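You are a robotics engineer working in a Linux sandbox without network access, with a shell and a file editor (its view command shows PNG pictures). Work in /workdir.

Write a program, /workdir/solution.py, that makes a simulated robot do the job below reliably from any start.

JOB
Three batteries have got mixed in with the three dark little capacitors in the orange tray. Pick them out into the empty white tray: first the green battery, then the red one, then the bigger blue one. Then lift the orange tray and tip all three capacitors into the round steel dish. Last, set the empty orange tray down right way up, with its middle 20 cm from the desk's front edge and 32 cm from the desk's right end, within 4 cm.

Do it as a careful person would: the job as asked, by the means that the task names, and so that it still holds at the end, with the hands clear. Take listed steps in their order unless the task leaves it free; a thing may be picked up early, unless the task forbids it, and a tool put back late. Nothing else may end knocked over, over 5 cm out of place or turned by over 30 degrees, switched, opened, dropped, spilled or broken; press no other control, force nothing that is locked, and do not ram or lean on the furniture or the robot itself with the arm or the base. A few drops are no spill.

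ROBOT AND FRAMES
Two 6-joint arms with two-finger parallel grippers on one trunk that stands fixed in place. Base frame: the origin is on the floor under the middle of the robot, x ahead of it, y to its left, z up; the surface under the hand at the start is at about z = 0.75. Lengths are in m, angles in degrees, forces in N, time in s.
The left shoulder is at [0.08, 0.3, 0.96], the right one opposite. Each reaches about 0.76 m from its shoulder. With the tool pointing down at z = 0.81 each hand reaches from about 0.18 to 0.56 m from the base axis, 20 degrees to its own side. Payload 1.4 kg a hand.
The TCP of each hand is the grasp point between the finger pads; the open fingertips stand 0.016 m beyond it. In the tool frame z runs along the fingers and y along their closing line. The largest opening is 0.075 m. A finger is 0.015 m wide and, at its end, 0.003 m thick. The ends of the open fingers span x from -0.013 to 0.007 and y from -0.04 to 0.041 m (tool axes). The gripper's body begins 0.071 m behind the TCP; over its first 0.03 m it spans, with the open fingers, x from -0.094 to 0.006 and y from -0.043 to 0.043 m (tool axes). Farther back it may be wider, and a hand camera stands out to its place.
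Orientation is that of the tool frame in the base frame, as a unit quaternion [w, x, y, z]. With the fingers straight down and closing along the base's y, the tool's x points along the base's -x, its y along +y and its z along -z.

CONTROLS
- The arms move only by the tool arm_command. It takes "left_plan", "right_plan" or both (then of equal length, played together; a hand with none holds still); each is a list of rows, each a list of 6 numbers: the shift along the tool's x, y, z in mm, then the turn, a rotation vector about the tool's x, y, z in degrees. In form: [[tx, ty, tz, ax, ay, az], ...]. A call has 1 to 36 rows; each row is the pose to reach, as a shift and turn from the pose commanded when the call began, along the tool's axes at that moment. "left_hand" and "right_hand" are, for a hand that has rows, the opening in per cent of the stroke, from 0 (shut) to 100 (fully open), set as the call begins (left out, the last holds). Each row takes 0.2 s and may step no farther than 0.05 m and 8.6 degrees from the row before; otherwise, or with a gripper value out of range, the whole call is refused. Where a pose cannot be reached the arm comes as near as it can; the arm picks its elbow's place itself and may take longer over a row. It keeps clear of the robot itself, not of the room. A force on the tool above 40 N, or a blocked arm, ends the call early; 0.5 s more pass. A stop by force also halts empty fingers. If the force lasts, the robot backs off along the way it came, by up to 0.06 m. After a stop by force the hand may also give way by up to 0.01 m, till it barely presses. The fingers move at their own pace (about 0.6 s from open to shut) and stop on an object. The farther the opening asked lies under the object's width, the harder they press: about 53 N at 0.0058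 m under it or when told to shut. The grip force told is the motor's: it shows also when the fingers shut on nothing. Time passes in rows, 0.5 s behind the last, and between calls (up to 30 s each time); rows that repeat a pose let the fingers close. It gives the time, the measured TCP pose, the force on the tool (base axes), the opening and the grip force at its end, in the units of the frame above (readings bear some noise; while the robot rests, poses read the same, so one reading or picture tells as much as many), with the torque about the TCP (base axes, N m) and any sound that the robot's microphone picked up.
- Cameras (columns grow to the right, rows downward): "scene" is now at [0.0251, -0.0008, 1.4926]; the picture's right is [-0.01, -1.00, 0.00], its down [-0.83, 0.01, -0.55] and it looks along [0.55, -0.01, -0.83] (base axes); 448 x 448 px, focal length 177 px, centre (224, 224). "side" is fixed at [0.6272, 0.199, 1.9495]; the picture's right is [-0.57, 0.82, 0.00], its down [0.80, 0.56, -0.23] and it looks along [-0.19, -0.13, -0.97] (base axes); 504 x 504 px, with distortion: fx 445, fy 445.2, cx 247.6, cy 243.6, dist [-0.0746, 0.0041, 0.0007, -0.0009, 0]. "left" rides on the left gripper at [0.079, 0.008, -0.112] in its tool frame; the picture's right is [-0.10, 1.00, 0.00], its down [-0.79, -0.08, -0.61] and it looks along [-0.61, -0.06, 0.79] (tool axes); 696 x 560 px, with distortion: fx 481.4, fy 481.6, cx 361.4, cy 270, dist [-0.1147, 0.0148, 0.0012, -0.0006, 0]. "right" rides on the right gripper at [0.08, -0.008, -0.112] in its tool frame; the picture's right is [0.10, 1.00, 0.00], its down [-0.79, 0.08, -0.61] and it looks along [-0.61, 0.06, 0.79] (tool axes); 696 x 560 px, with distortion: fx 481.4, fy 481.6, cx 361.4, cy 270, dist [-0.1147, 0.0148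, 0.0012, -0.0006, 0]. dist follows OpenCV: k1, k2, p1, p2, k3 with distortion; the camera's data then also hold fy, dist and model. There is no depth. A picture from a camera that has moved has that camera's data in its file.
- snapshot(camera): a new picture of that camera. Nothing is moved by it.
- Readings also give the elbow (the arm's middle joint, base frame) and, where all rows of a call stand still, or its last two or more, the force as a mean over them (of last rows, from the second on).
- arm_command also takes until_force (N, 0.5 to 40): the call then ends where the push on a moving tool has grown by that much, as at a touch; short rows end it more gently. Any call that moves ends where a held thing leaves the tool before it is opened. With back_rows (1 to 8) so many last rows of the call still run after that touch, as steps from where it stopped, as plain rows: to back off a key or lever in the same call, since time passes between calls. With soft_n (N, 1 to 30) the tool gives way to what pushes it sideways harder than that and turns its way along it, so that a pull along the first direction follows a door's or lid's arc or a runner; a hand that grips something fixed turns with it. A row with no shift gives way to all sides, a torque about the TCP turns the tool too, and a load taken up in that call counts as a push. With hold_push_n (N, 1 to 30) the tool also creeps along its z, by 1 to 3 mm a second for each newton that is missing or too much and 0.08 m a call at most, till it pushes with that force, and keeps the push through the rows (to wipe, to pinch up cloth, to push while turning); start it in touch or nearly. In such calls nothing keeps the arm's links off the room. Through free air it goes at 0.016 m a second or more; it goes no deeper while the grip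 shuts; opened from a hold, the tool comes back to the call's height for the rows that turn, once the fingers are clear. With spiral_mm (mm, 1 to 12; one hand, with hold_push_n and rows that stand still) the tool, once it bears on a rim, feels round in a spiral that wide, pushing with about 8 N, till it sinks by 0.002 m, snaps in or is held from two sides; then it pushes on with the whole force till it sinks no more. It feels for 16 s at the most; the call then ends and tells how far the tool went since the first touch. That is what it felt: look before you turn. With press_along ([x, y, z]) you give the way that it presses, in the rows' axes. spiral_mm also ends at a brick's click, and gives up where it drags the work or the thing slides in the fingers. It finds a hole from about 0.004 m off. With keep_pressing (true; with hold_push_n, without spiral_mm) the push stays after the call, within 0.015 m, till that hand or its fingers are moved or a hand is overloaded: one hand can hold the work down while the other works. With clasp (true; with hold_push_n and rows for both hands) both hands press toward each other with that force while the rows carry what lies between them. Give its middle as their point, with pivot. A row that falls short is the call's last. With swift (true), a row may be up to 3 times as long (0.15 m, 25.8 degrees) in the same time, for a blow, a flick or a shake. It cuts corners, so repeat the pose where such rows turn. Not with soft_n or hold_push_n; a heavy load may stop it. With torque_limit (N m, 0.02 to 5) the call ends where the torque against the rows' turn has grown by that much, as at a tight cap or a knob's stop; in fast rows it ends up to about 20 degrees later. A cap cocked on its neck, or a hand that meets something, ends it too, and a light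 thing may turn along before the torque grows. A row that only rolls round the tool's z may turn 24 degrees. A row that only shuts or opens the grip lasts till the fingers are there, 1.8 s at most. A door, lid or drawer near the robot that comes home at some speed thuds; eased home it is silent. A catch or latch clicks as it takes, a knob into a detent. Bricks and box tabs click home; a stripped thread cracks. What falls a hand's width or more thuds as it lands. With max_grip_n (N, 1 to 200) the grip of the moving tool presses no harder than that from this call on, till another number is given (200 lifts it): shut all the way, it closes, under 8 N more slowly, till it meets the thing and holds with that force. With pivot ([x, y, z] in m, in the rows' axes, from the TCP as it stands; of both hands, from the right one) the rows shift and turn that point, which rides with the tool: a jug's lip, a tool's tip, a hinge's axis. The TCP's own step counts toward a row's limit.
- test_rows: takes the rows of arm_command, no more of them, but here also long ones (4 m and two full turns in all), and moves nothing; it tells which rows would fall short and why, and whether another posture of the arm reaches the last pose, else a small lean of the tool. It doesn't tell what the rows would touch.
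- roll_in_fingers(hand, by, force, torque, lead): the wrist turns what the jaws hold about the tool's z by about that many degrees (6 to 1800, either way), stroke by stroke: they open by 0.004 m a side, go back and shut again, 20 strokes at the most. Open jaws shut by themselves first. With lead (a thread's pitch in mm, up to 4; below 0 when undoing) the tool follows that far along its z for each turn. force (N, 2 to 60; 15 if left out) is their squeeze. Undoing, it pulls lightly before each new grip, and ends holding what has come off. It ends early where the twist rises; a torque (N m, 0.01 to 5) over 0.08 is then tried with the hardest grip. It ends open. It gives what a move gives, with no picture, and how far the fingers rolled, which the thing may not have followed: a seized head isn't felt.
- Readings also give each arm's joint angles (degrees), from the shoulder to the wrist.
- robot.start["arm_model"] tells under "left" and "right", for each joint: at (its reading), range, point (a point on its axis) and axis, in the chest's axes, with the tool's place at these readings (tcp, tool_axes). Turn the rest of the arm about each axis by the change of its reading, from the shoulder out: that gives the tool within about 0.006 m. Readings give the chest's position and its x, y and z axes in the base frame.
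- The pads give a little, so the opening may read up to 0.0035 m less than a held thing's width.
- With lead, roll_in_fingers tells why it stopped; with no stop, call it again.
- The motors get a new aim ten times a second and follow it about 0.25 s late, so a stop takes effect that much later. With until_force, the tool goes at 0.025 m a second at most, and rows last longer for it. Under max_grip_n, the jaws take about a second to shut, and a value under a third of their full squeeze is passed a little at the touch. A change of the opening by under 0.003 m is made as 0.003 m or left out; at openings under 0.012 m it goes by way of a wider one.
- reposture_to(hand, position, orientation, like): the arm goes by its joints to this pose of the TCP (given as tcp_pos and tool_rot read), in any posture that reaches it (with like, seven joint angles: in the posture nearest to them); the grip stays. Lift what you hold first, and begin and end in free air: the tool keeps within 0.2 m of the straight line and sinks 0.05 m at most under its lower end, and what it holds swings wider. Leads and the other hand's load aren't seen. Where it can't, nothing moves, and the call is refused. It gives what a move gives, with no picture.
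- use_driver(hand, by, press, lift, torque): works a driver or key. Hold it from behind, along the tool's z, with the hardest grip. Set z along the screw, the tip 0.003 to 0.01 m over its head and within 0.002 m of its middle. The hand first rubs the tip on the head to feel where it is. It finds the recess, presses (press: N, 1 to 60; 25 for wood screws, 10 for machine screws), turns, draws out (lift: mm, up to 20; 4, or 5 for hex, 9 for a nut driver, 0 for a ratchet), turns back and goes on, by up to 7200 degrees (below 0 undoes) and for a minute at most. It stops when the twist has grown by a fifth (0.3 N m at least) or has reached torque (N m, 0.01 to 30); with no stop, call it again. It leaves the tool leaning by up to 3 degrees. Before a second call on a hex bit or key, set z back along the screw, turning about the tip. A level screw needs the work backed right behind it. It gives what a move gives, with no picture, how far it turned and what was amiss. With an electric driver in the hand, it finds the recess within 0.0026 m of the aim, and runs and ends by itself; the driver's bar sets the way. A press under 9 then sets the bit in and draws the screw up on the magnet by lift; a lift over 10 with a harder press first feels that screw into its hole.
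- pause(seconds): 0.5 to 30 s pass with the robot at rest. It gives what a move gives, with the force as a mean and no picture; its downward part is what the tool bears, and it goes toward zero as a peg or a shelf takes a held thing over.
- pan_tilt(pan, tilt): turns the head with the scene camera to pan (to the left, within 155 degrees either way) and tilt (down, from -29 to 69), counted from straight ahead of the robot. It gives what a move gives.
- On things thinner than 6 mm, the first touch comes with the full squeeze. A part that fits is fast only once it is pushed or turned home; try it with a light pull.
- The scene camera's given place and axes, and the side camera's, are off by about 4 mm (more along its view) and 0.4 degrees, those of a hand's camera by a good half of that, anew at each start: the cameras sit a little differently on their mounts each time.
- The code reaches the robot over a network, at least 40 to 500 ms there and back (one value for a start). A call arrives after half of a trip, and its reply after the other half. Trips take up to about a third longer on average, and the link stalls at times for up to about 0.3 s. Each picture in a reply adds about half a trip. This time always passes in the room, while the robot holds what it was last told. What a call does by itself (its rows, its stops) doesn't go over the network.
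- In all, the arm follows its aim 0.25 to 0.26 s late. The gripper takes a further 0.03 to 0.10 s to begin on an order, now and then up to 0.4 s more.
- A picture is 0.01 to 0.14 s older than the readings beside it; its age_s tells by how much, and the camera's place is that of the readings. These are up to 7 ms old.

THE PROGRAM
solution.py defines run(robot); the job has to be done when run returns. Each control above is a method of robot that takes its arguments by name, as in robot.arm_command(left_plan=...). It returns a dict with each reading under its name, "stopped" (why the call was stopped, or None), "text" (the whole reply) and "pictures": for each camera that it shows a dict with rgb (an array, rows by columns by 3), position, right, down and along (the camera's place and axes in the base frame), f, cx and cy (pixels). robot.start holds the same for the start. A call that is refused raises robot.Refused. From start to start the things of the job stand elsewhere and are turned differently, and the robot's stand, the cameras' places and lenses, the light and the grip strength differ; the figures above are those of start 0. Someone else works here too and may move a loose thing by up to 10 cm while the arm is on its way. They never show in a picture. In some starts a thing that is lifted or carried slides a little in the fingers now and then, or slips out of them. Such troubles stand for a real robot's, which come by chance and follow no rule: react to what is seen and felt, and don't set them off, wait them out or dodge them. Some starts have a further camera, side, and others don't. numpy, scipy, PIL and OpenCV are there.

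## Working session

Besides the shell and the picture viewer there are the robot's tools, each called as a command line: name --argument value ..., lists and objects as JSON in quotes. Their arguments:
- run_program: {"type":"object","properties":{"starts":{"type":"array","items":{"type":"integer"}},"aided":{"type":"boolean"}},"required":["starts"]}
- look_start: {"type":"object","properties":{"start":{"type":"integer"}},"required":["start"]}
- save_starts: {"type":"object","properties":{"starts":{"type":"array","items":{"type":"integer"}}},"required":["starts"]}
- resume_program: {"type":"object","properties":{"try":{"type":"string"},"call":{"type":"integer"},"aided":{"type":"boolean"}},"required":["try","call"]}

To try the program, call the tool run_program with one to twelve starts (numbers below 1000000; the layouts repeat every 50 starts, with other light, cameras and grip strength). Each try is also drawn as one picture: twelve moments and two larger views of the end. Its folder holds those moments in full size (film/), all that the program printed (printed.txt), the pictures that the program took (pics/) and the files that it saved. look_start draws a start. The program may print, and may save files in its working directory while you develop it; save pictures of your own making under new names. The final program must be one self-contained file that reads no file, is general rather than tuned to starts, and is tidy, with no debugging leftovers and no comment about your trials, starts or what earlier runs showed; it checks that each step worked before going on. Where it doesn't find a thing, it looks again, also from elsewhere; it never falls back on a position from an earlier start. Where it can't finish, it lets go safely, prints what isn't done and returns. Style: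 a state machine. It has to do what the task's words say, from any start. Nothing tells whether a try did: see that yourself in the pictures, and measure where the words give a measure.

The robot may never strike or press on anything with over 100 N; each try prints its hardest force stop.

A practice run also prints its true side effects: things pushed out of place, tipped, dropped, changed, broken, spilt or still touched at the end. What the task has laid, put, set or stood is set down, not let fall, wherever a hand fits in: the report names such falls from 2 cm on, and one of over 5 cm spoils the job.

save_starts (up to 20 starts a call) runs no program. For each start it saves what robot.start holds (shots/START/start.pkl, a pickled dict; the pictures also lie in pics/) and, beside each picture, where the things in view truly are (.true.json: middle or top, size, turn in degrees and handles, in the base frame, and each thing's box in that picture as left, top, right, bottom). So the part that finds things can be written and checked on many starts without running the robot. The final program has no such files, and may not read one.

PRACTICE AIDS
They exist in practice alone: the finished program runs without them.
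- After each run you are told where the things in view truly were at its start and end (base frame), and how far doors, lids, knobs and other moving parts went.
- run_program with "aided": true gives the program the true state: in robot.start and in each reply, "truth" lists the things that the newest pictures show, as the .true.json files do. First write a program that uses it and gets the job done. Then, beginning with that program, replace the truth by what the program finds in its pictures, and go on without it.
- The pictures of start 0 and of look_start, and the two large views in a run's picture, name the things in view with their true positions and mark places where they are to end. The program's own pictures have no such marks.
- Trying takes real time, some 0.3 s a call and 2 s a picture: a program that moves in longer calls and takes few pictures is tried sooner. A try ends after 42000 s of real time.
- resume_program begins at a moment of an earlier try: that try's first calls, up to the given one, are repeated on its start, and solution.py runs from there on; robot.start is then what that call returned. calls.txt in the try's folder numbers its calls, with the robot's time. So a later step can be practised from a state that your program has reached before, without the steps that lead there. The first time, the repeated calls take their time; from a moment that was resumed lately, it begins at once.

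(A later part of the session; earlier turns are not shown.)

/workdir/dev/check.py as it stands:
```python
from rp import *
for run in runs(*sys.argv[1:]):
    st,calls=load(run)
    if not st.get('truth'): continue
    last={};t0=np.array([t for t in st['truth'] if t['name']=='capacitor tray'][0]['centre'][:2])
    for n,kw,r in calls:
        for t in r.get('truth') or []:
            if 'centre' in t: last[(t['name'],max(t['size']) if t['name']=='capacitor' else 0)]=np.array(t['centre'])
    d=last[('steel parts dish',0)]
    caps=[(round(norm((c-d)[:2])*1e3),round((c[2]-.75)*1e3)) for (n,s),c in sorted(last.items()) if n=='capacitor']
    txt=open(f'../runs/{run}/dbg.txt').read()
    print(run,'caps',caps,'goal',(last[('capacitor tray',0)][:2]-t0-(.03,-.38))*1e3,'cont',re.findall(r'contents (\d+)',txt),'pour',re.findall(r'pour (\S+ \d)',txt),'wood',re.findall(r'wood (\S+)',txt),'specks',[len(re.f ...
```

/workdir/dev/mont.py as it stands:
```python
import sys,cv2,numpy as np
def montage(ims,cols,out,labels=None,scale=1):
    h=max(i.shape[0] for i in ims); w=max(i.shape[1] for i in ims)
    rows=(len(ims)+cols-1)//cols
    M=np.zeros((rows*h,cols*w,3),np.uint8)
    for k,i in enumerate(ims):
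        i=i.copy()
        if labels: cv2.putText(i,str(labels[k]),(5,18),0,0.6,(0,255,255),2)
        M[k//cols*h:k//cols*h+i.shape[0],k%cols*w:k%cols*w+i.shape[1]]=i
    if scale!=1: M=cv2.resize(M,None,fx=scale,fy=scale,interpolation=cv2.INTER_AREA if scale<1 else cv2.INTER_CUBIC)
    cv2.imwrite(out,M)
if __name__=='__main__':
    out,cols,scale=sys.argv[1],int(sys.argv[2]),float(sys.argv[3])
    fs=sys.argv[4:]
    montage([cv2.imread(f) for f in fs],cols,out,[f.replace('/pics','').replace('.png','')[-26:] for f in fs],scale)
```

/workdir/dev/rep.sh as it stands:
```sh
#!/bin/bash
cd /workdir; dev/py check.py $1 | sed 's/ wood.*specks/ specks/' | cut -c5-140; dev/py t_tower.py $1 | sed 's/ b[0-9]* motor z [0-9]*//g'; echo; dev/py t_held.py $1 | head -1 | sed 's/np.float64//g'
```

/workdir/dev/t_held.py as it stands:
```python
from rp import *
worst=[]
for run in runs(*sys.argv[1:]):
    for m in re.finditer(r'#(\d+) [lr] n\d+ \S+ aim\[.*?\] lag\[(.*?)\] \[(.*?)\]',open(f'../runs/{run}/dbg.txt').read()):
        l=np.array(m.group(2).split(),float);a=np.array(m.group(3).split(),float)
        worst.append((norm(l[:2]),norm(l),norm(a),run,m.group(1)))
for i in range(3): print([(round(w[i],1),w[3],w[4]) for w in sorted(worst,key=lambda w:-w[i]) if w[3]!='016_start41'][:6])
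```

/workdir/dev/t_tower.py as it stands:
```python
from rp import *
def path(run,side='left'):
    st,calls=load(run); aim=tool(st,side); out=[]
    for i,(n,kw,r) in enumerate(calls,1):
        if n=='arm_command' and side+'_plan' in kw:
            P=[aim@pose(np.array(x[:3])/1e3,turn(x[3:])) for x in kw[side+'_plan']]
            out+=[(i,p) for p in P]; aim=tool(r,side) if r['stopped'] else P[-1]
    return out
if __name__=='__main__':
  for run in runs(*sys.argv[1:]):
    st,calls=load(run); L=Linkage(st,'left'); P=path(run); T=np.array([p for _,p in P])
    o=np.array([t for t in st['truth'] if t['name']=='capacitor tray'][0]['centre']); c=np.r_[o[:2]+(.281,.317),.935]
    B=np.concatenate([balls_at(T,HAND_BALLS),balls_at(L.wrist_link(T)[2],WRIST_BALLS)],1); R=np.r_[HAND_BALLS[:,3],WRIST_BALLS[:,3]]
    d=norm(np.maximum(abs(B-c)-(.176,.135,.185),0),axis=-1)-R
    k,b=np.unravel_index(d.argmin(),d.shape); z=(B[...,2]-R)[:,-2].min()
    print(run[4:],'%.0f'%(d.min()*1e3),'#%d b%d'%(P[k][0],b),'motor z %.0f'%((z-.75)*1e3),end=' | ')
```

View /workdir/dev/m1.png

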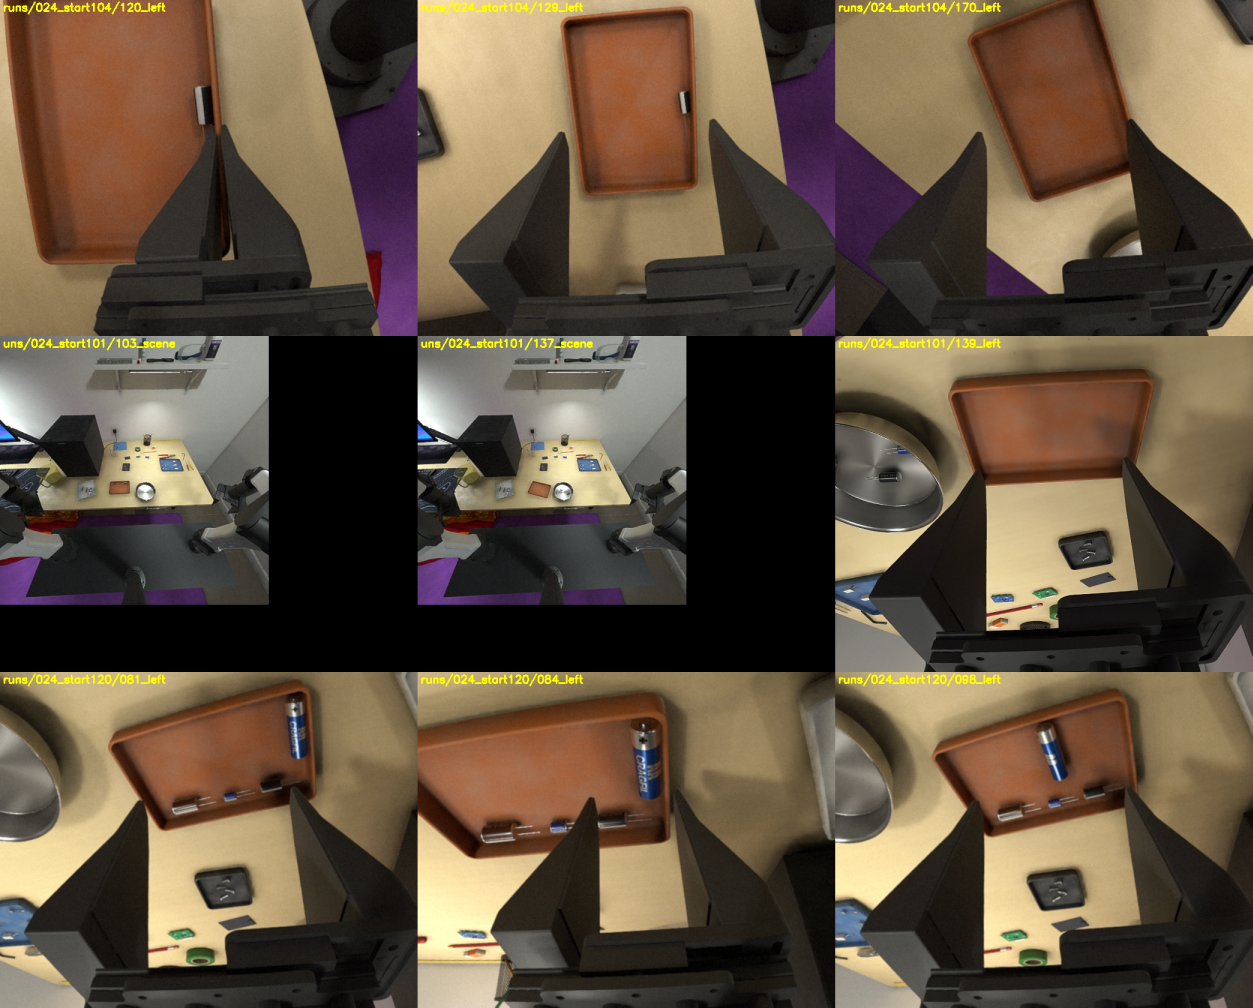

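run_program --starts '[121,122,123,124,125,126,127,128,129,130,131,132]'

```text
start 121: the program ran to its end; ended at 250 s after 137 calls; force stops 0; side effects: none; picture: runs/025_start121/film.png
truly, at the start (base frame, m): small battery middle [0.555, 0.24, 0.759], turned 0.0 degrees; battery tray middle [0.551, 0.42, 0.758], turned -153.0 degrees; small battery middle [0.555, 0.2, 0.759], turned 0.0 degrees; aa battery middle [0.555, 0.16, 0.761], turned 0.0 degrees; capacitor tray middle [0.57, 0.2, 0.76], turned -90.0 degrees; steel parts dish middle [0.569, -0.002, 0.771], turned -3.0 degrees; capacitor middle [0.605, 0.249, 0.759], turned -90.0 degrees; capacitor middle [0.608, 0.209, 0.758], turned -90.0 degrees; capacitor middle [0.605, 0.164, 0.76], turned -90.0 degrees; bare desk strip top [0.53, 0.07, 0.75], turned -90.0 degrees; power resistor middle [0.736, -0.308, 0.758], turned -84.0 degrees; glass fuse middle [0.742, -0.202, 0.757], turned -98.0 degrees; precision screwdriver middle [0.773, -0.421, 0.756], turned -6.0 degrees; case screw middle [0.752, 0.158, 0.756], turned 50.0 degrees; power resistor middle [0.78, -0.31, 0.758], turned -89.0 degrees; parts tray middle [0.785, -0.27, 0.758], turned -92.0 degrees
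truly, at the end (base frame, m): small battery middle [0.55, 0.454, 0.759], turned -3.0 degrees; battery tray middle [0.551, 0.42, 0.758], turned -153.0 degrees; small battery middle [0.549, 0.419, 0.759], turned -3.0 degrees; aa battery middle [0.541, 0.386, 0.761], turned -3.0 degrees; capacitor tray middle [0.609, -0.18, 0.76], turned -88.0 degrees; steel parts dish middle [0.569, -0.002, 0.771], turned -2.0 degrees; capacitor middle [0.549, 0.033, 0.769], turned -135.0 degrees; capacitor middle [0.539, 0.008, 0.768], turned -12.0 degrees; capacitor middle [0.566, 0.019, 0.77], turned 20.0 degrees; bare desk strip top [0.53, 0.07, 0.75], turned -90.0 degrees
The job is done.

start 122: the program ran to its end; ended at 228 s after 126 calls; force stops 0; side effects: none; picture: runs/025_start122/film.png
truly, at the start (base frame, m): small battery middle [0.505, 0.24, 0.759], turned 0.0 degrees; battery tray middle [0.512, 0.494, 0.758], turned -178.0 degrees; small battery middle [0.505, 0.2, 0.759], turned 0.0 degrees; aa battery middle [0.505, 0.16, 0.761], turned 0.0 degrees; capacitor tray middle [0.52, 0.2, 0.76], turned -90.0 degrees; steel parts dish middle [0.496, 0.019, 0.771], turned -177.0 degrees; capacitor middle [0.555, 0.249, 0.759], turned -90.0 degrees; capacitor middle [0.558, 0.209, 0.758], turned -90.0 degrees; capacitor middle [0.555, 0.164, 0.76], turned -90.0 degrees; bare desk strip top [0.48, 0.07, 0.75], turned -90.0 degrees; power resistor middle [0.686, -0.308, 0.758], turned -84.0 degrees; glass fuse middle [0.692, -0.202, 0.757], turned -98.0 degrees; precision screwdriver middle [0.723, -0.421, 0.756], turned -6.0 degrees; power resistor middle [0.73, -0.31, 0.758], turned -89.0 degrees; parts tray middle [0.735, -0.27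, 0.758], turned -92.0 degrees; precision screwdriver middle [0.733, -0.454, 0.756], turned 3.0 degrees
truly, at the end (base frame, m): small battery middle [0.504, 0.523, 0.759], turned 2.0 degrees; battery tray middle [0.512, 0.494, 0.758], turned -178.0 degrees; small battery middle [0.506, 0.49, 0.759], turned 2.0 degrees; aa battery middle [0.504, 0.447, 0.761], turned 3.0 degrees; capacitor tray middle [0.56, -0.184, 0.76], turned -88.0 degrees; steel parts dish middle [0.496, 0.019, 0.771], turned -177.0 degrees; capacitor middle [0.471, 0.033, 0.769], turned -122.0 degrees; capacitor middle [0.454, -0.018, 0.768], turned 129.0 degrees; capacitor middle [0.548, 0.012, 0.77], turned -115.0 degrees; bare desk strip top [0.48, 0.07, 0.75], turned -90.0 degrees
truly, parts that move: computer power button slides from 0 (shut) to 2 (open) mm: -0 at the start, -0 to -0 on the way, -0 at the end
The job is done.

start 123: the program ran to its end; ended at 191 s after 128 calls; force stops 0; side effects: none; picture: runs/025_start123/film.png
truly, at the start (base frame, m): small battery middle [0.555, 0.24, 0.759], turned 0.0 degrees; battery tray middle [0.56, 0.404, 0.758], turned 6.0 degrees; small battery middle [0.555, 0.2, 0.759], turned 0.0 degrees; aa battery middle [0.555, 0.16, 0.761], turned 0.0 degrees; capacitor tray middle [0.57, 0.2, 0.76], turned -90.0 degrees; steel parts dish middle [0.523, 0.007, 0.771], turned 112.0 degrees; capacitor middle [0.605, 0.249, 0.759], turned -90.0 degrees; capacitor middle [0.608, 0.209, 0.758], turned -90.0 degrees; capacitor middle [0.605, 0.164, 0.76], turned -90.0 degrees; bare desk strip top [0.53, 0.07, 0.75], turned -90.0 degrees; power resistor middle [0.736, -0.308, 0.758], turned -84.0 degrees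; glass fuse middle [0.742, -0.202, 0.757], turned -98.0 degrees; precision screwdriver middle [0.773, -0.421, 0.756], turned -6.0 degrees; power resistor middle [0.78, -0.31, 0.758], turned -89.0 degrees; case screw middle [0.752, 0.158, 0.756], turned 50.0 degrees; parts tray middle [0.785, -0.27, 0.758], turned -92.0 degrees
truly, at the end (base frame, m): small battery middle [0.556, 0.435, 0.759], turned -2.0 degrees; battery tray middle [0.56, 0.404, 0.758], turned 5.0 degrees; small battery middle [0.554, 0.403, 0.759], turned -2.0 degrees; aa battery middle [0.548, 0.371, 0.761], turned -1.0 degrees; capacitor tray middle [0.604, -0.176, 0.76], turned -148.0 degrees; steel parts dish middle [0.571, -0.014, 0.771], turned 112.0 degrees; capacitor middle [0.543, -0.005, 0.769], turned 61.0 degrees; capacitor middle [0.536, -0.02, 0.777], turned 5.0 degrees; capacitor middle [0.564, 0.0, 0.77], turned 33.0 degrees; bare desk strip top [0.53, 0.07, 0.75], turned -90.0 degrees
truly, parts that move: computer power button slides from 0 (shut) to 2 (open) mm: -0 at the start, -0 to -0 on the way, -0 at the end
The job is done.

start 124: the program ran to its end; ended at 215 s after 136 calls; force stops 0; side effects: none; picture: runs/025_start124/film.png
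truly, at the start (base frame, m): small battery middle [0.505, 0.19, 0.759], turned 0.0 degrees; battery tray middle [0.506, 0.354, 0.758], turned -95.0 degrees; small battery middle [0.505, 0.15, 0.759], turned 0.0 degrees; aa battery middle [0.505, 0.11, 0.761], turned 0.0 degrees; capacitor tray middle [0.52, 0.15, 0.76], turned -90.0 degrees; steel parts dish middle [0.44, -0.042, 0.771], turned -72.0 degrees; capacitor middle [0.555, 0.199, 0.759], turned -90.0 degrees; capacitor middle [0.555, 0.114, 0.76], turned -90.0 degrees; bare desk strip top [0.48, 0.02, 0.75], turned -90.0 degrees; power resistor middle [0.686, -0.358, 0.758], turned -84.0 degrees; glass fuse middle [0.692, -0.252, 0.757], turned -98.0 degrees; power resistor middle [0.73, -0.36, 0.758], turned -89.0 degrees; blown fuse middle [0.732, -0.254, 0.757], turned -88.0 degrees; parts tray middle [0.735, -0.32, 0.758], turned -92.0 degrees; precision screwdriver middle [0.723, -0.471, 0.756], turned -6.0 degrees; precision screwdriver middle [0.733, -0.504, 0.756], turned 3.0 degrees
truly, at the end (base frame, m): small battery middle [0.504, 0.387, 0.759], turned -3.0 degrees; battery tray middle [0.506, 0.354, 0.758], turned -95.0 degrees; small battery middle [0.503, 0.354, 0.759], turned -3.0 degrees; aa battery middle [0.495, 0.321, 0.761], turned 177.0 degrees; capacitor tray middle [0.538, -0.245, 0.76], turned -92.0 degrees; steel parts dish middle [0.44, -0.042, 0.771], turned -72.0 degrees; capacitor middle [0.409, -0.006, 0.769], turned -96.0 degrees; capacitor middle [0.429, 0.0, 0.77], turned -116.0 degrees; bare desk strip top [0.48, 0.02, 0.75], turned -90.0 degrees
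truly, parts that move: computer power button slides from 0 (shut) to 2 (open) mm: -0 at the start, -0 to -0 on the way, -0 at the end
The job is done.

start 125: the program ran to its end; ended at 231 s after 128 calls; force stops 0; side effects: none; picture: runs/025_start125/film.png
truly, at the start (base frame, m): small battery middle [0.505, 0.19, 0.759], turned 0.0 degrees; battery tray middle [0.524, 0.392, 0.758], turned -23.0 degrees; small battery middle [0.505, 0.15, 0.759], turned 0.0 degrees; aa battery middle [0.505, 0.11, 0.761], turned 0.0 degrees; capacitor tray middle [0.52, 0.15, 0.76], turned -90.0 degrees; steel parts dish middle [0.517, -0.056, 0.771], turned 94.0 degrees; capacitor middle [0.555, 0.199, 0.759], turned -90.0 degrees; capacitor middle [0.555, 0.114, 0.76], turned -90.0 degrees; bare desk strip top [0.48, 0.02, 0.75], turned -90.0 degrees; power resistor middle [0.686, -0.358, 0.758], turned -84.0 degrees; glass fuse middle [0.692, -0.252, 0.757], turned -98.0 degrees; power resistor middle [0.73, -0.36, 0.758], turned -89.0 degrees; blown fuse middle [0.732, -0.254, 0.757], turned -88.0 degrees; parts tray middle [0.735, -0.32, 0.758], turned -92.0 degrees; precision screwdriver middle [0.723, -0.471, 0.756], turned -6.0 degrees; case screw middle [0.702, 0.108, 0.756], turned 50.0 degrees
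truly, at the end (base frame, m): small battery middle [0.522, 0.427, 0.759], turned 1.0 degrees; battery tray middle [0.527, 0.392, 0.758], turned -23.0 degrees; small battery middle [0.522, 0.392, 0.759], turned 1.0 degrees; aa battery middle [0.517, 0.364, 0.761], turned 2.0 degrees; capacitor tray middle [0.565, -0.23, 0.76], turned -90.0 degrees; steel parts dish middle [0.517, -0.056, 0.771], turned 94.0 degrees; capacitor middle [0.512, -0.085, 0.769], turned 11.0 degrees; capacitor middle [0.49, -0.013, 0.768], turned -141.0 degrees; capacitor middle [0.51, -0.02, 0.77], turned -115.0 degrees; bare desk strip top [0.48, 0.02, 0.75], turned -90.0 degrees
truly, parts that move: computer power button slides from 0 (shut) to 2 (open) mm: -0 at the start, -0 to -0 on the way, -0 at the end
The job is done.

start 126: the program ran to its end; ended at 260 s after 137 calls; force stops 0; side effects: none; picture: runs/025_start126/film.png
truly, at the start (base frame, m): small battery middle [0.505, 0.19, 0.759], turned 0.0 degrees; battery tray middle [0.501, 0.346, 0.758], turned 160.0 degrees; small battery middle [0.505, 0.15, 0.759], turned 0.0 degrees; aa battery middle [0.505, 0.11, 0.761], turned 0.0 degrees; capacitor tray middle [0.52, 0.15, 0.76], turned -90.0 degrees; steel parts dish middle [0.461, -0.056, 0.771], turned 174.0 degrees; capacitor middle [0.555, 0.199, 0.759], turned -90.0 degrees; capacitor middle [0.555, 0.114, 0.76], turned -90.0 degrees; bare desk strip top [0.48, 0.02, 0.75], turned -90.0 degrees; power resistor middle [0.686, -0.358, 0.758], turned -84.0 degrees; glass fuse middle [0.692, -0.252, 0.757], turned -98.0 degrees; power resistor middle [0.73, -0.36, 0.758], turned -89.0 degrees; blown fuse middle [0.732, -0.254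, 0.757], turned -88.0 degrees; parts tray middle [0.735, -0.32, 0.758], turned -92.0 degrees; precision screwdriver middle [0.723, -0.471, 0.756], turned -6.0 degrees; precision screwdriver middle [0.733, -0.504, 0.756], turned 3.0 degrees
truly, at the end (base frame, m): small battery middle [0.492, 0.378, 0.759], turned 1.0 degrees; battery tray middle [0.501, 0.346, 0.758], turned 160.0 degrees; small battery middle [0.499, 0.346, 0.759], turned 0.0 degrees; aa battery middle [0.491, 0.313, 0.761], turned 1.0 degrees; capacitor tray middle [0.558, -0.236, 0.76], turned -91.0 degrees; steel parts dish middle [0.461, -0.056, 0.771], turned 174.0 degrees; capacitor middle [0.497, -0.064, 0.769], turned 155.0 degrees; capacitor middle [0.475, -0.008, 0.768], turned -151.0 degrees; capacitor middle [0.476, -0.081, 0.77], turned -157.0 degrees; bare desk strip top [0.48, 0.02, 0.75], turned -90.0 degrees
Trouble: the orange tray has been moved
The job is done.

start 127: the program ran to its end; ended at 328 s after 186 calls; force stops 0; side effects: none; picture: runs/025_start127/film.png
truly, at the start (base frame, m): small battery middle [0.455, 0.19, 0.759], turned 0.0 degrees; battery tray middle [0.455, 0.345, 0.758], turned -43.0 degrees; small battery middle [0.455, 0.15, 0.759], turned 0.0 degrees; aa battery middle [0.455, 0.11, 0.761], turned 0.0 degrees; capacitor tray middle [0.47, 0.15, 0.76], turned -90.0 degrees; steel parts dish middle [0.445, -0.039, 0.771], turned -96.0 degrees; capacitor middle [0.505, 0.199, 0.759], turned -90.0 degrees; capacitor middle [0.508, 0.159, 0.758], turned -90.0 degrees; capacitor middle [0.505, 0.114, 0.76], turned -90.0 degrees; bare desk strip top [0.43, 0.02, 0.75], turned -90.0 degrees; power resistor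 middle [0.636, -0.358, 0.758], turned -84.0 degrees; glass fuse middle [0.642, -0.252, 0.757], turned -98.0 degrees; power resistor middle [0.68, -0.36, 0.758], turned -89.0 degrees; blown fuse middle [0.682, -0.254, 0.757], turned -88.0 degrees; parts tray middle [0.685, -0.32, 0.758], turned -92.0 degrees; glass fuse middle [0.722, -0.255, 0.757], turned -78.0 degrees
truly, at the end (base frame, m): small battery middle [0.46, 0.38, 0.759], turned -1.0 degrees; battery tray middle [0.455, 0.345, 0.758], turned -43.0 degrees; small battery middle [0.448, 0.346, 0.759], turned -1.0 degrees; aa battery middle [0.443, 0.311, 0.761], turned -1.0 degrees; capacitor tray middle [0.503, -0.235, 0.76], turned -92.0 degrees; steel parts dish middle [0.445, -0.039, 0.771], turned -96.0 degrees; capacitor middle [0.462, -0.026, 0.769], turned 148.0 degrees; capacitor middle [0.421, -0.032, 0.768], turned 79.0 degrees; capacitor middle [0.392, -0.051, 0.77], turned -71.0 degrees; bare desk strip top [0.43, 0.02, 0.75], turned -90.0 degrees; plastic jug middle [0.534, 0.687, 0.818], turned -10.0 degrees
The job is done.

start 128: the program ran to its end; ended at 221 s after 131 calls; force stops 0; side effects: none; picture: runs/025_start128/film.png
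truly, at the start (base frame, m): small battery middle [0.505, 0.24, 0.759], turned 0.0 degrees; battery tray middle [0.51, 0.418, 0.758], turned -104.0 degrees; small battery middle [0.505, 0.2, 0.759], turned 0.0 degrees; aa battery middle [0.505, 0.16, 0.761], turned 0.0 degrees; capacitor tray middle [0.52, 0.2, 0.76], turned -90.0 degrees; steel parts dish middle [0.487, 0.016, 0.771], turned -4.0 degrees; capacitor middle [0.555, 0.249, 0.759], turned -90.0 degrees; capacitor middle [0.558, 0.209, 0.758], turned -90.0 degrees; capacitor middle [0.555, 0.164, 0.76], turned -90.0 degrees; bare desk strip top [0.48, 0.07, 0.75], turned -90.0 degrees; power resistor middle [0.686, -0.308, 0.758], turned -84.0 degrees; glass fuse middle [0.692, -0.202, 0.757], turned -98.0 degrees; precision screwdriver middle [0.723, -0.421, 0.756], turned -6.0 degrees; power resistor middle [0.73, -0.31, 0.758], turned -89.0 degrees; parts tray middle [0.735, -0.27, 0.758], turned -92.0 degrees; case screw middle [0.702, 0.158, 0.756], turned 50.0 degrees
truly, at the end (base frame, m): small battery middle [0.502, 0.451, 0.759], turned -2.0 degrees; battery tray middle [0.51, 0.418, 0.758], turned -104.0 degrees; small battery middle [0.505, 0.421, 0.759], turned -2.0 degrees; aa battery middle [0.508, 0.384, 0.761], turned -1.0 degrees; capacitor tray middle [0.557, -0.185, 0.76], turned -90.0 degrees; steel parts dish middle [0.487, 0.016, 0.771], turned -4.0 degrees; capacitor middle [0.477, 0.019, 0.769], turned 54.0 degrees; capacitor middle [0.444, 0.01, 0.768], turned 72.0 degrees; capacitor middle [0.486, 0.007, 0.77], turned 44.0 degrees; bare desk strip top [0.48, 0.07, 0.75], turned -90.0 degrees
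truly, parts that move: computer power button slides from 0 (shut) to 2 (open) mm: -0 at the start, -0 to -0 on the way, -0 at the end
The job is done.

start 129: the program ran to its end; ended at 203 s after 134 calls; force stops 0; side effects: none; picture: runs/025_start129/film.png
truly, at the start (base frame, m): small battery middle [0.505, 0.19, 0.759], turned 0.0 degrees; battery tray middle [0.529, 0.435, 0.758], turned 15.0 degrees; small battery middle [0.505, 0.15, 0.759], turned 0.0 degrees; aa battery middle [0.505, 0.11, 0.761], turned 0.0 degrees; capacitor tray middle [0.52, 0.15, 0.76], turned -90.0 degrees; steel parts dish middle [0.559, -0.031, 0.771], turned 177.0 degrees; capacitor middle [0.555, 0.199, 0.759], turned -90.0 degrees; capacitor middle [0.555, 0.114, 0.76], turned -90.0 degrees; bare desk strip top [0.48, 0.02, 0.75], turned -90.0 degrees; power resistor middle [0.686, -0.358, 0.758], turned -84.0 degrees; glass fuse middle [0.692, -0.252, 0.757], turned -98.0 degrees; power resistor middle [0.73, -0.36, 0.758], turned -89.0 degrees; blown fuse middle [0.732, -0.254, 0.757], turned -88.0 degrees; parts tray middle [0.735, -0.32, 0.758], turned -92.0 degrees; precision screwdriver middle [0.723, -0.471, 0.756], turned -6.0 degrees; case screw middle [0.702, 0.108, 0.756], turned 50.0 degrees
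truly, at the end (base frame, m): small battery middle [0.529, 0.472, 0.759], turned 1.0 degrees; battery tray middle [0.53, 0.435, 0.758], turned 15.0 degrees; small battery middle [0.529, 0.437, 0.759], turned 0.0 degrees; aa battery middle [0.523, 0.408, 0.761], turned 1.0 degrees; capacitor tray middle [0.554, -0.216, 0.76], turned -89.0 degrees; steel parts dish middle [0.559, -0.031, 0.771], turned 177.0 degrees; capacitor middle [0.507, -0.036, 0.769], turned -89.0 degrees; capacitor middle [0.528, -0.065, 0.768], turned 140.0 degrees; capacitor middle [0.554, -0.023, 0.786], turned -163.0 degrees; bare desk strip top [0.48, 0.02, 0.75], turned -90.0 degrees
truly, parts that move: computer power button slides from 0 (shut) to 2 (open) mm: -0 at the start, -0 to -0 on the way, -0 at the end
The job is done.

start 130: the program ran to its end; ended at 248 s after 130 calls; force stops 0; side effects: none; picture: runs/025_start130/film.png
truly, at the start (base frame, m): small battery middle [0.505, 0.19, 0.759], turned 0.0 degrees; battery tray middle [0.514, 0.38, 0.758], turned -170.0 degrees; small battery middle [0.505, 0.15, 0.759], turned 0.0 degrees; aa battery middle [0.505, 0.11, 0.761], turned 0.0 degrees; capacitor tray middle [0.52, 0.15, 0.76], turned -90.0 degrees; steel parts dish middle [0.499, -0.035, 0.771], turned 174.0 degrees; capacitor middle [0.555, 0.199, 0.759], turned -90.0 degrees; capacitor middle [0.555, 0.114, 0.76], turned -90.0 degrees; bare desk strip top [0.48, 0.02, 0.75], turned -90.0 degrees; power resistor middle [0.686, -0.358, 0.758], turned -84.0 degrees; glass fuse middle [0.692, -0.252, 0.757], turned -98.0 degrees; power resistor middle [0.73, -0.36, 0.758], turned -89.0 degrees; blown fuse middle [0.732,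 -0.254, 0.757], turned -88.0 degrees; parts tray middle [0.735, -0.32, 0.758], turned -92.0 degrees; precision screwdriver middle [0.723, -0.471, 0.756], turned -6.0 degrees; case screw middle [0.702, 0.108, 0.756], turned 50.0 degrees
truly, at the end (base frame, m): small battery middle [0.511, 0.414, 0.759], turned -1.0 degrees; battery tray middle [0.514, 0.38, 0.758], turned -170.0 degrees; small battery middle [0.507, 0.383, 0.759], turned -1.0 degrees; aa battery middle [0.503, 0.349, 0.761], turned -1.0 degrees; capacitor tray middle [0.544, -0.228, 0.76], turned -89.0 degrees; steel parts dish middle [0.499, -0.035, 0.771], turned 174.0 degrees; capacitor middle [0.53, -0.03, 0.769], turned -77.0 degrees; capacitor middle [0.473, 0.013, 0.768], turned -148.0 degrees; capacitor middle [0.477, -0.03, 0.77], turned -4.0 degrees; bare desk strip top [0.48, 0.02, 0.75], turned -90.0 degrees
truly, parts that move: computer power button slides from 0 (shut) to 2 (open) mm: -0 at the start, -0 to -0 on the way, -0 at the end
The job is done.

start 131: the program ran to its end; ended at 238 s after 157 calls; force stops 0; side effects: none; picture: runs/025_start131/film.png
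truly, at the start (base frame, m): small battery middle [0.505, 0.14, 0.759], turned 0.0 degrees; battery tray middle [0.519, 0.337, 0.758], turned -74.0 degrees; small battery middle [0.505, 0.1, 0.759], turned 0.0 degrees; aa battery middle [0.505, 0.06, 0.761], turned 0.0 degrees; capacitor tray middle [0.52, 0.1, 0.76], turned -90.0 degrees; steel parts dish middle [0.434, -0.094, 0.771], turned -101.0 degrees; capacitor middle [0.555, 0.149, 0.759], turned -90.0 degrees; capacitor middle [0.558, 0.109, 0.758], turned -90.0 degrees; capacitor middle [0.555, 0.064, 0.76], turned -90.0 degrees; bare desk strip top [0.48, -0.03, 0.75], turned -90.0 degrees; power resistor middle [0.686, -0.408, 0.758], turned -84.0 degrees; blown fuse middle [0.732, -0.304, 0.757], turned -88.0 degrees; parts tray middle [0.735, -0.37, 0.758], turned -92.0 degrees; power resistor middle [0.73, -0.41, 0.758], turned -89.0 degrees; plastic jug middle [0.584, 0.637, 0.818], turned -10.0 degrees; precision screwdriver middle [0.723, -0.521, 0.756], turned -6.0 degrees
truly, at the end (base frame, m): small battery middle [0.523, 0.373, 0.759], turned 3.0 degrees; battery tray middle [0.52, 0.337, 0.758], turned -73.0 degrees; small battery middle [0.517, 0.341, 0.759], turned 2.0 degrees; aa battery middle [0.514, 0.301, 0.761], turned 3.0 degrees; capacitor tray middle [0.554, -0.291, 0.76], turned -90.0 degrees; steel parts dish middle [0.434, -0.094, 0.771], turned -101.0 degrees; capacitor middle [0.466, -0.122, 0.769], turned 91.0 degrees; capacitor middle [0.383, -0.097, 0.768], turned 109.0 degrees; capacitor middle [0.447, -0.091, 0.77], turned -161.0 degrees; bare desk strip top [0.48, -0.03, 0.75], turned -90.0 degrees; plastic jug middle [0.584, 0.637, 0.818], turned -10.0 degrees
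truly, parts that move: computer power button slides from 0 (shut) to 2 (open) mm: -0 at the start, -0 to -0 on the way, -0 at the end
Trouble: the left arm was stopped in row 5 (left hand): the held thing left the tool; the commanded pose is now the measured one
The job is done.

start 132: the program ran to its end; ended at 217 s after 136 calls; force stops 0; side effects: none; picture: runs/025_start132/film.png
truly, at the start (base frame, m): small battery middle [0.505, 0.19, 0.759], turned 0.0 degrees; battery tray middle [0.503, 0.408, 0.758], turned 142.0 degrees; small battery middle [0.505, 0.15, 0.759], turned 0.0 degrees; aa battery middle [0.505, 0.11, 0.761], turned 0.0 degrees; capacitor tray middle [0.52, 0.15, 0.76], turned -90.0 degrees; steel parts dish middle [0.514, -0.039, 0.771], turned 95.0 degrees; capacitor middle [0.555, 0.199, 0.759], turned -90.0 degrees; capacitor middle [0.555, 0.114, 0.76], turned -90.0 degrees; bare desk strip top [0.48, 0.02, 0.75], turned -90.0 degrees; power resistor middle [0.686, -0.358, 0.758], turned -84.0 degrees; glass fuse middle [0.692, -0.252, 0.757], turned -98.0 degrees; power resistor middle [0.73, -0.36, 0.758], turned -89.0 degrees; parts tray middle [0.735, -0.32, 0.758], turned -92.0 degrees; precision screwdriver middle [0.723, -0.471, 0.756], turned -6.0 degrees; case screw middle [0.702, 0.108, 0.756], turned 50.0 degrees; precision screwdriver middle [0.733, -0.504, 0.756], turned 3.0 degrees
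truly, at the end (base frame, m): small battery middle [0.508, 0.443, 0.759], turned 3.0 degrees; battery tray middle [0.503, 0.408, 0.758], turned 142.0 degrees; small battery middle [0.496, 0.409, 0.759], turned 3.0 degrees; aa battery middle [0.496, 0.372, 0.761], turned 3.0 degrees; capacitor tray middle [0.56, -0.222, 0.76], turned -88.0 degrees; steel parts dish middle [0.514, -0.039, 0.771], turned 95.0 degrees; capacitor middle [0.523, 0.005, 0.769], turned -162.0 degrees; capacitor middle [0.497, -0.068, 0.768], turned -98.0 degrees; capacitor middle [0.544, -0.025, 0.77], turned -122.0 degrees; bare desk strip top [0.48, 0.02, 0.75], turned -90.0 degrees
The job is done.
```

```bash
cd /workdir; for s in 123 124 127 131; do echo == $s; ls runs/025_start$s/pics | grep png | sed 's/.png//' | tr '\n' ' '; echo; done
```

```text
== 123
000_left 000_right 000_scene 000_side 004_scene 006_left 009_left 022_left 024_left 032_left 034_left 036_left 045_left 047_left 055_left 057_left 059_left 069_left 071_left 079_left 081_left 084_left 086_left 099_left 100_scene 103_scene 110_left 118_left 120_left 123_scene 125_right 128_right 140_right 143_right 152_right 154_scene 
== 124
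000_left 000_right 000_scene 000_side 004_scene 006_left 009_left 022_left 024_left 032_left 034_left 037_left 050_left 052_left 060_left 062_left 065_left 067_left 083_left 085_left 093_left 095_left 098_left 100_left 111_left 112_scene 116_scene 123_left 131_left 133_left 135_scene 137_right 139_right 142_right 151_right 153_right 161_right 164_scene 
== 127
000_left 000_right 000_scene 000_side 004_scene 006_left 009_left 021_left 023_left 031_left 033_left 036_left 048_left 050_left 058_left 060_left 063_left 065_left 078_left 080_left 088_left 090_left 093_left 095_left 106_left 107_scene 111_scene 118_left 126_left 128_left 131_scene 133_left 135_left 144_left 152_left 154_scene 156_left 158_left 161_left 169_left 170_scene 173_scene 179_left 187_left 189_left 192_scene 194_right 196_right 207_right 209_right 217_right 219_scene 
== 131
000_left 000_right 000_scene 000_side 004_scene 006_left 009_left 021_left 023_left 030_left 033_left 035_left 049_left 052_left 059_left 061_left 064_left 078_left 081_left 088_left 091_left 093_left 096_left 112_scene 114_left 117_left 119_left 122_left 133_left 134_scene 138_scene 145_left 154_left 156_left 158_scene 160_right 162_right 174_right 177_right 184_right 187_scene 
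```

```bash
cd /workdir; cat > /tmp/a.py <<'E'
import cv2
from mont import montage
L=[('124','133_left'),('124','137_right'),('124','164_scene'),('127','126_left'),('127','135_left'),('127','131_scene'),('123','084_left'),('123','100_scene'),('123','103_scene')]
ims=[]
for s,n in L:
    im=cv2.imread(f'/workdir/runs/025_start{s}/pics/{n}.png')
    if 'scene' in n: im=cv2.resize(im[130:270,130:304],(696,560),interpolation=cv2.INTER_CUBIC)
    ims.append(im)
montage(ims,3,'/workdir/dev/m1.png',[f'{s} {n}' for s,n in L],0.62)
E
dev/py /tmp/a.py
```

```text
(no output)
```

View /workdir/dev/m1.png

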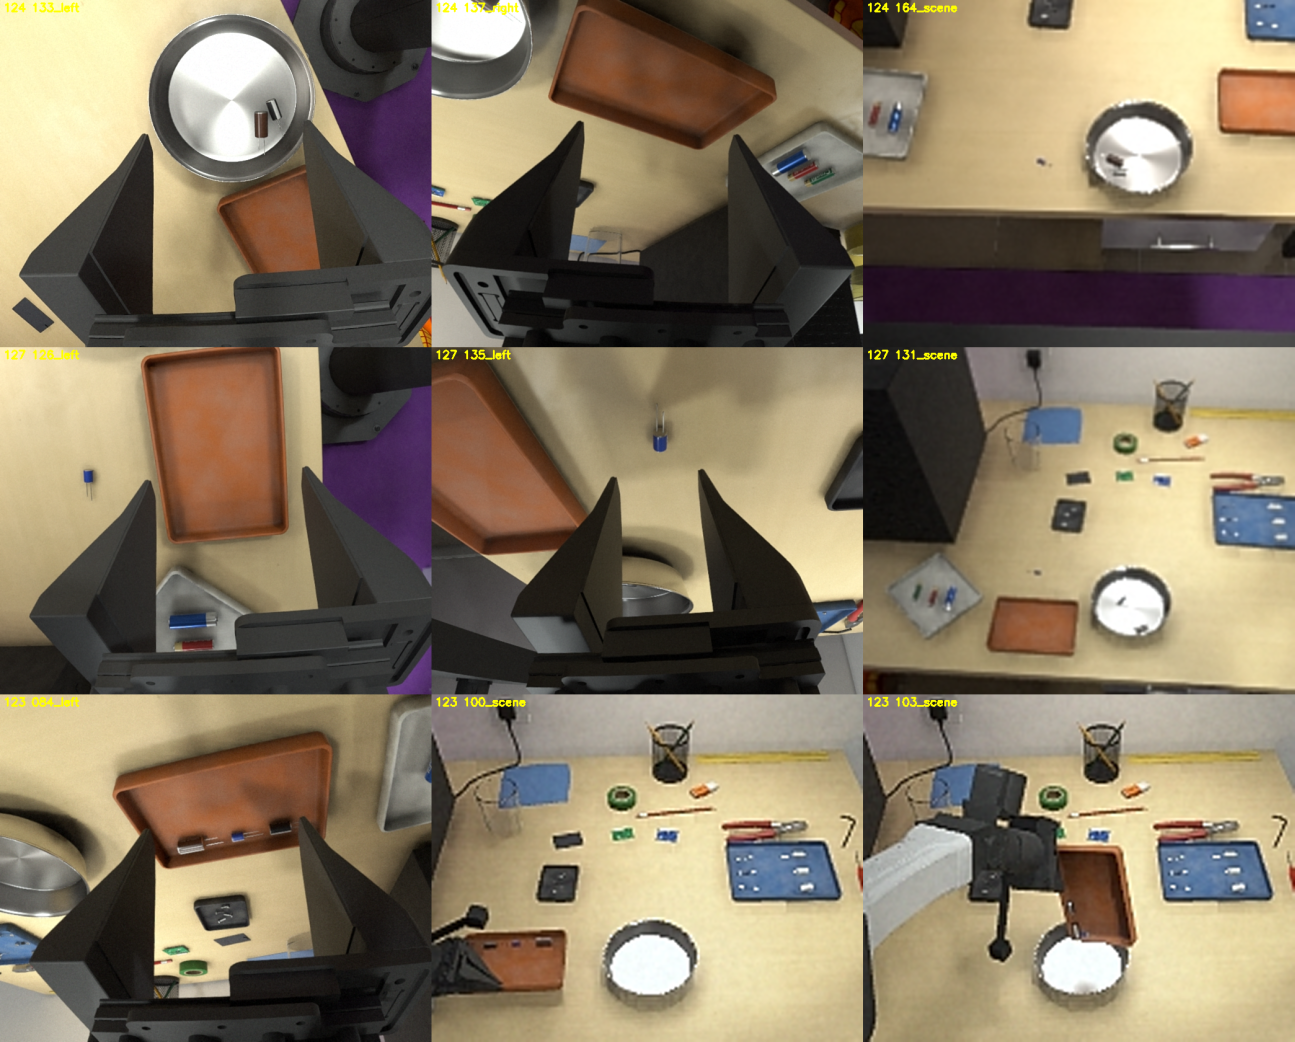

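```bash
cd /workdir; dev/rep.sh 023 2>&1 | head -5; dev/rep.sh 022 2>&1 | head -1; cat dev/t_plan.py; cat dev/x_bulk.py; python3 -c "import mujoco" 2>&1 | tail -1
```

```text
start13 caps [(237, 4), (196, 11), (201, 12)] goal [-56. 311.] cont ['419'] pour ['0.8 7'] specks [0, 0, 0, 0, 0, 0, 0, 0, 0, 0, 0, 0, 0
start14 caps [(55, 18), (39, 19), (7, 20)] goal [ 5. 13.] cont ['258', '0', '0', '0'] pour ['0.8 6', '0.8 6'] specks [0, 0, 1, 1, 1, 0, 
start15 caps [(23, 18), (23, 19), (38, 21)] goal [ -6. -15.] cont ['0', '0'] pour ['0.8 6'] specks [0, 0, 1, 0] hand 0.22
start16 caps [(44, 18), (37, 19), (35, 20)] goal [-10.   0.] cont ['650', '0', '0'] pour ['0.52 5'] specks [0, 0, 0, 0] hand 0.22
start17 caps [(54, 29), (42, 19), (36, 20)] goal [  3. -14.] cont ['0'] pour ['0.8 6'] specks [0, 0, 0, 0] hand 0.16
start10 caps [(53, 18), (46, 19), (36, 20)] goal [3. 5.] cont ['530', '0', '0'] pour ['0.8 6', '0.8 6'] specks [0, 0, 0, 0] hand 0.18
from t_pour import *
from multiprocessing import Pool
def one(st):
    s=start(st);L=Linkage(s,'left');R=Linkage(s,'right')
    room=true_room(st);u=apply(inv(room.desk),MAP_POINTS)
    room.to_tower=beside_and_over(.275-u[...,0],.882-u[...,1])-float(sys.argv[1])
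    w,g=POURING.best_grip(L,room,np.empty((0,3)));around=room.without(ORANGE)
    if g is None: return f'{st} NO GRIP'
    leans=np.arange(0,51,5);bat=room.places[ORANGE][:3,3]+(-.015,.04,.004)
    comfort=ease(L,room,np.array([grip_pose(bat,0,l) for l in leans]))
    cramped=np.clip(1-ease(L,room,np.array([grip_pose(room.places[WHITE][:3,3]+(0,0,.045),0,l) for l in leans])),0,1)
    lean=leans[np.where(comfort<.1,-9,np.minimum(comfort,1)-abs(leans-20)/60-.6*cramped).argmax()]
    hold=grip_pose((0,0,0),0,lean);tools,c=slot_choices(room,GREEN,hold,room.walls());e=ease(L,room,tools)
    k=np.where(e<.1,-9,np.minimum(e,1)-c).argmax();up=ease(L,room,shifted(tools[k],z=.042))
    if w>.7 and e[k]>.9 and up>.9 and lean==20: return ''
    return f'{st}: p{w:.2f} lean{lean} e{e[k]:.1f} up{up:.1f} yaw{bearing(tools[k][:3,1])-90:.0f} s{(e>.5).mean():.2f} | '
if __name__=='__main__':
    with Pool(2) as p: print(*p.map(one,range(50)),sep='')
def experiment(robot):
    L,R=Arm(robot,'left'),Arm(robot,'right')
    L.move(L.rest);R.move(R.rest)
    v=View(robot.snapshot(camera='scene')['pictures']['scene']);room=Room(v,find_desk(v))
    g=room.goal[:3,3];dbg(g*1e3)
    for lean,z0 in ((20,.79),(50,.80),(65,.83),(-45,.81)):
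        p=g+(0.0,-.04,0) if lean>0 else g+(-.1,-.1,0)
        yaw=50 if lean>0 else 70
        if lean>0: p=g+(-.03,0,0)
        T=hand_pose((p[0],p[1],z0),yaw,lean);dbg('lean',lean,R.linkage.joints(T))
        R.move(shifted(T,z=.08),T,opening=0.02)
        for k in range(10):
            z=R.tool[2,3]
            try:R.move(shifted(R.aim,z=-.006))
            except Trouble as t: dbg(t);break
            if R.tool[2,3]-R.aim[2,3]>.017:break
        R.move(shifted(R.aim,z=.1))
    R.move(hand_pose((.36,-.1,.97),90,60),opening=.075)
    L.move(hand_pose((.40,.12,.90),0,0),opening=.02);R.look()
```

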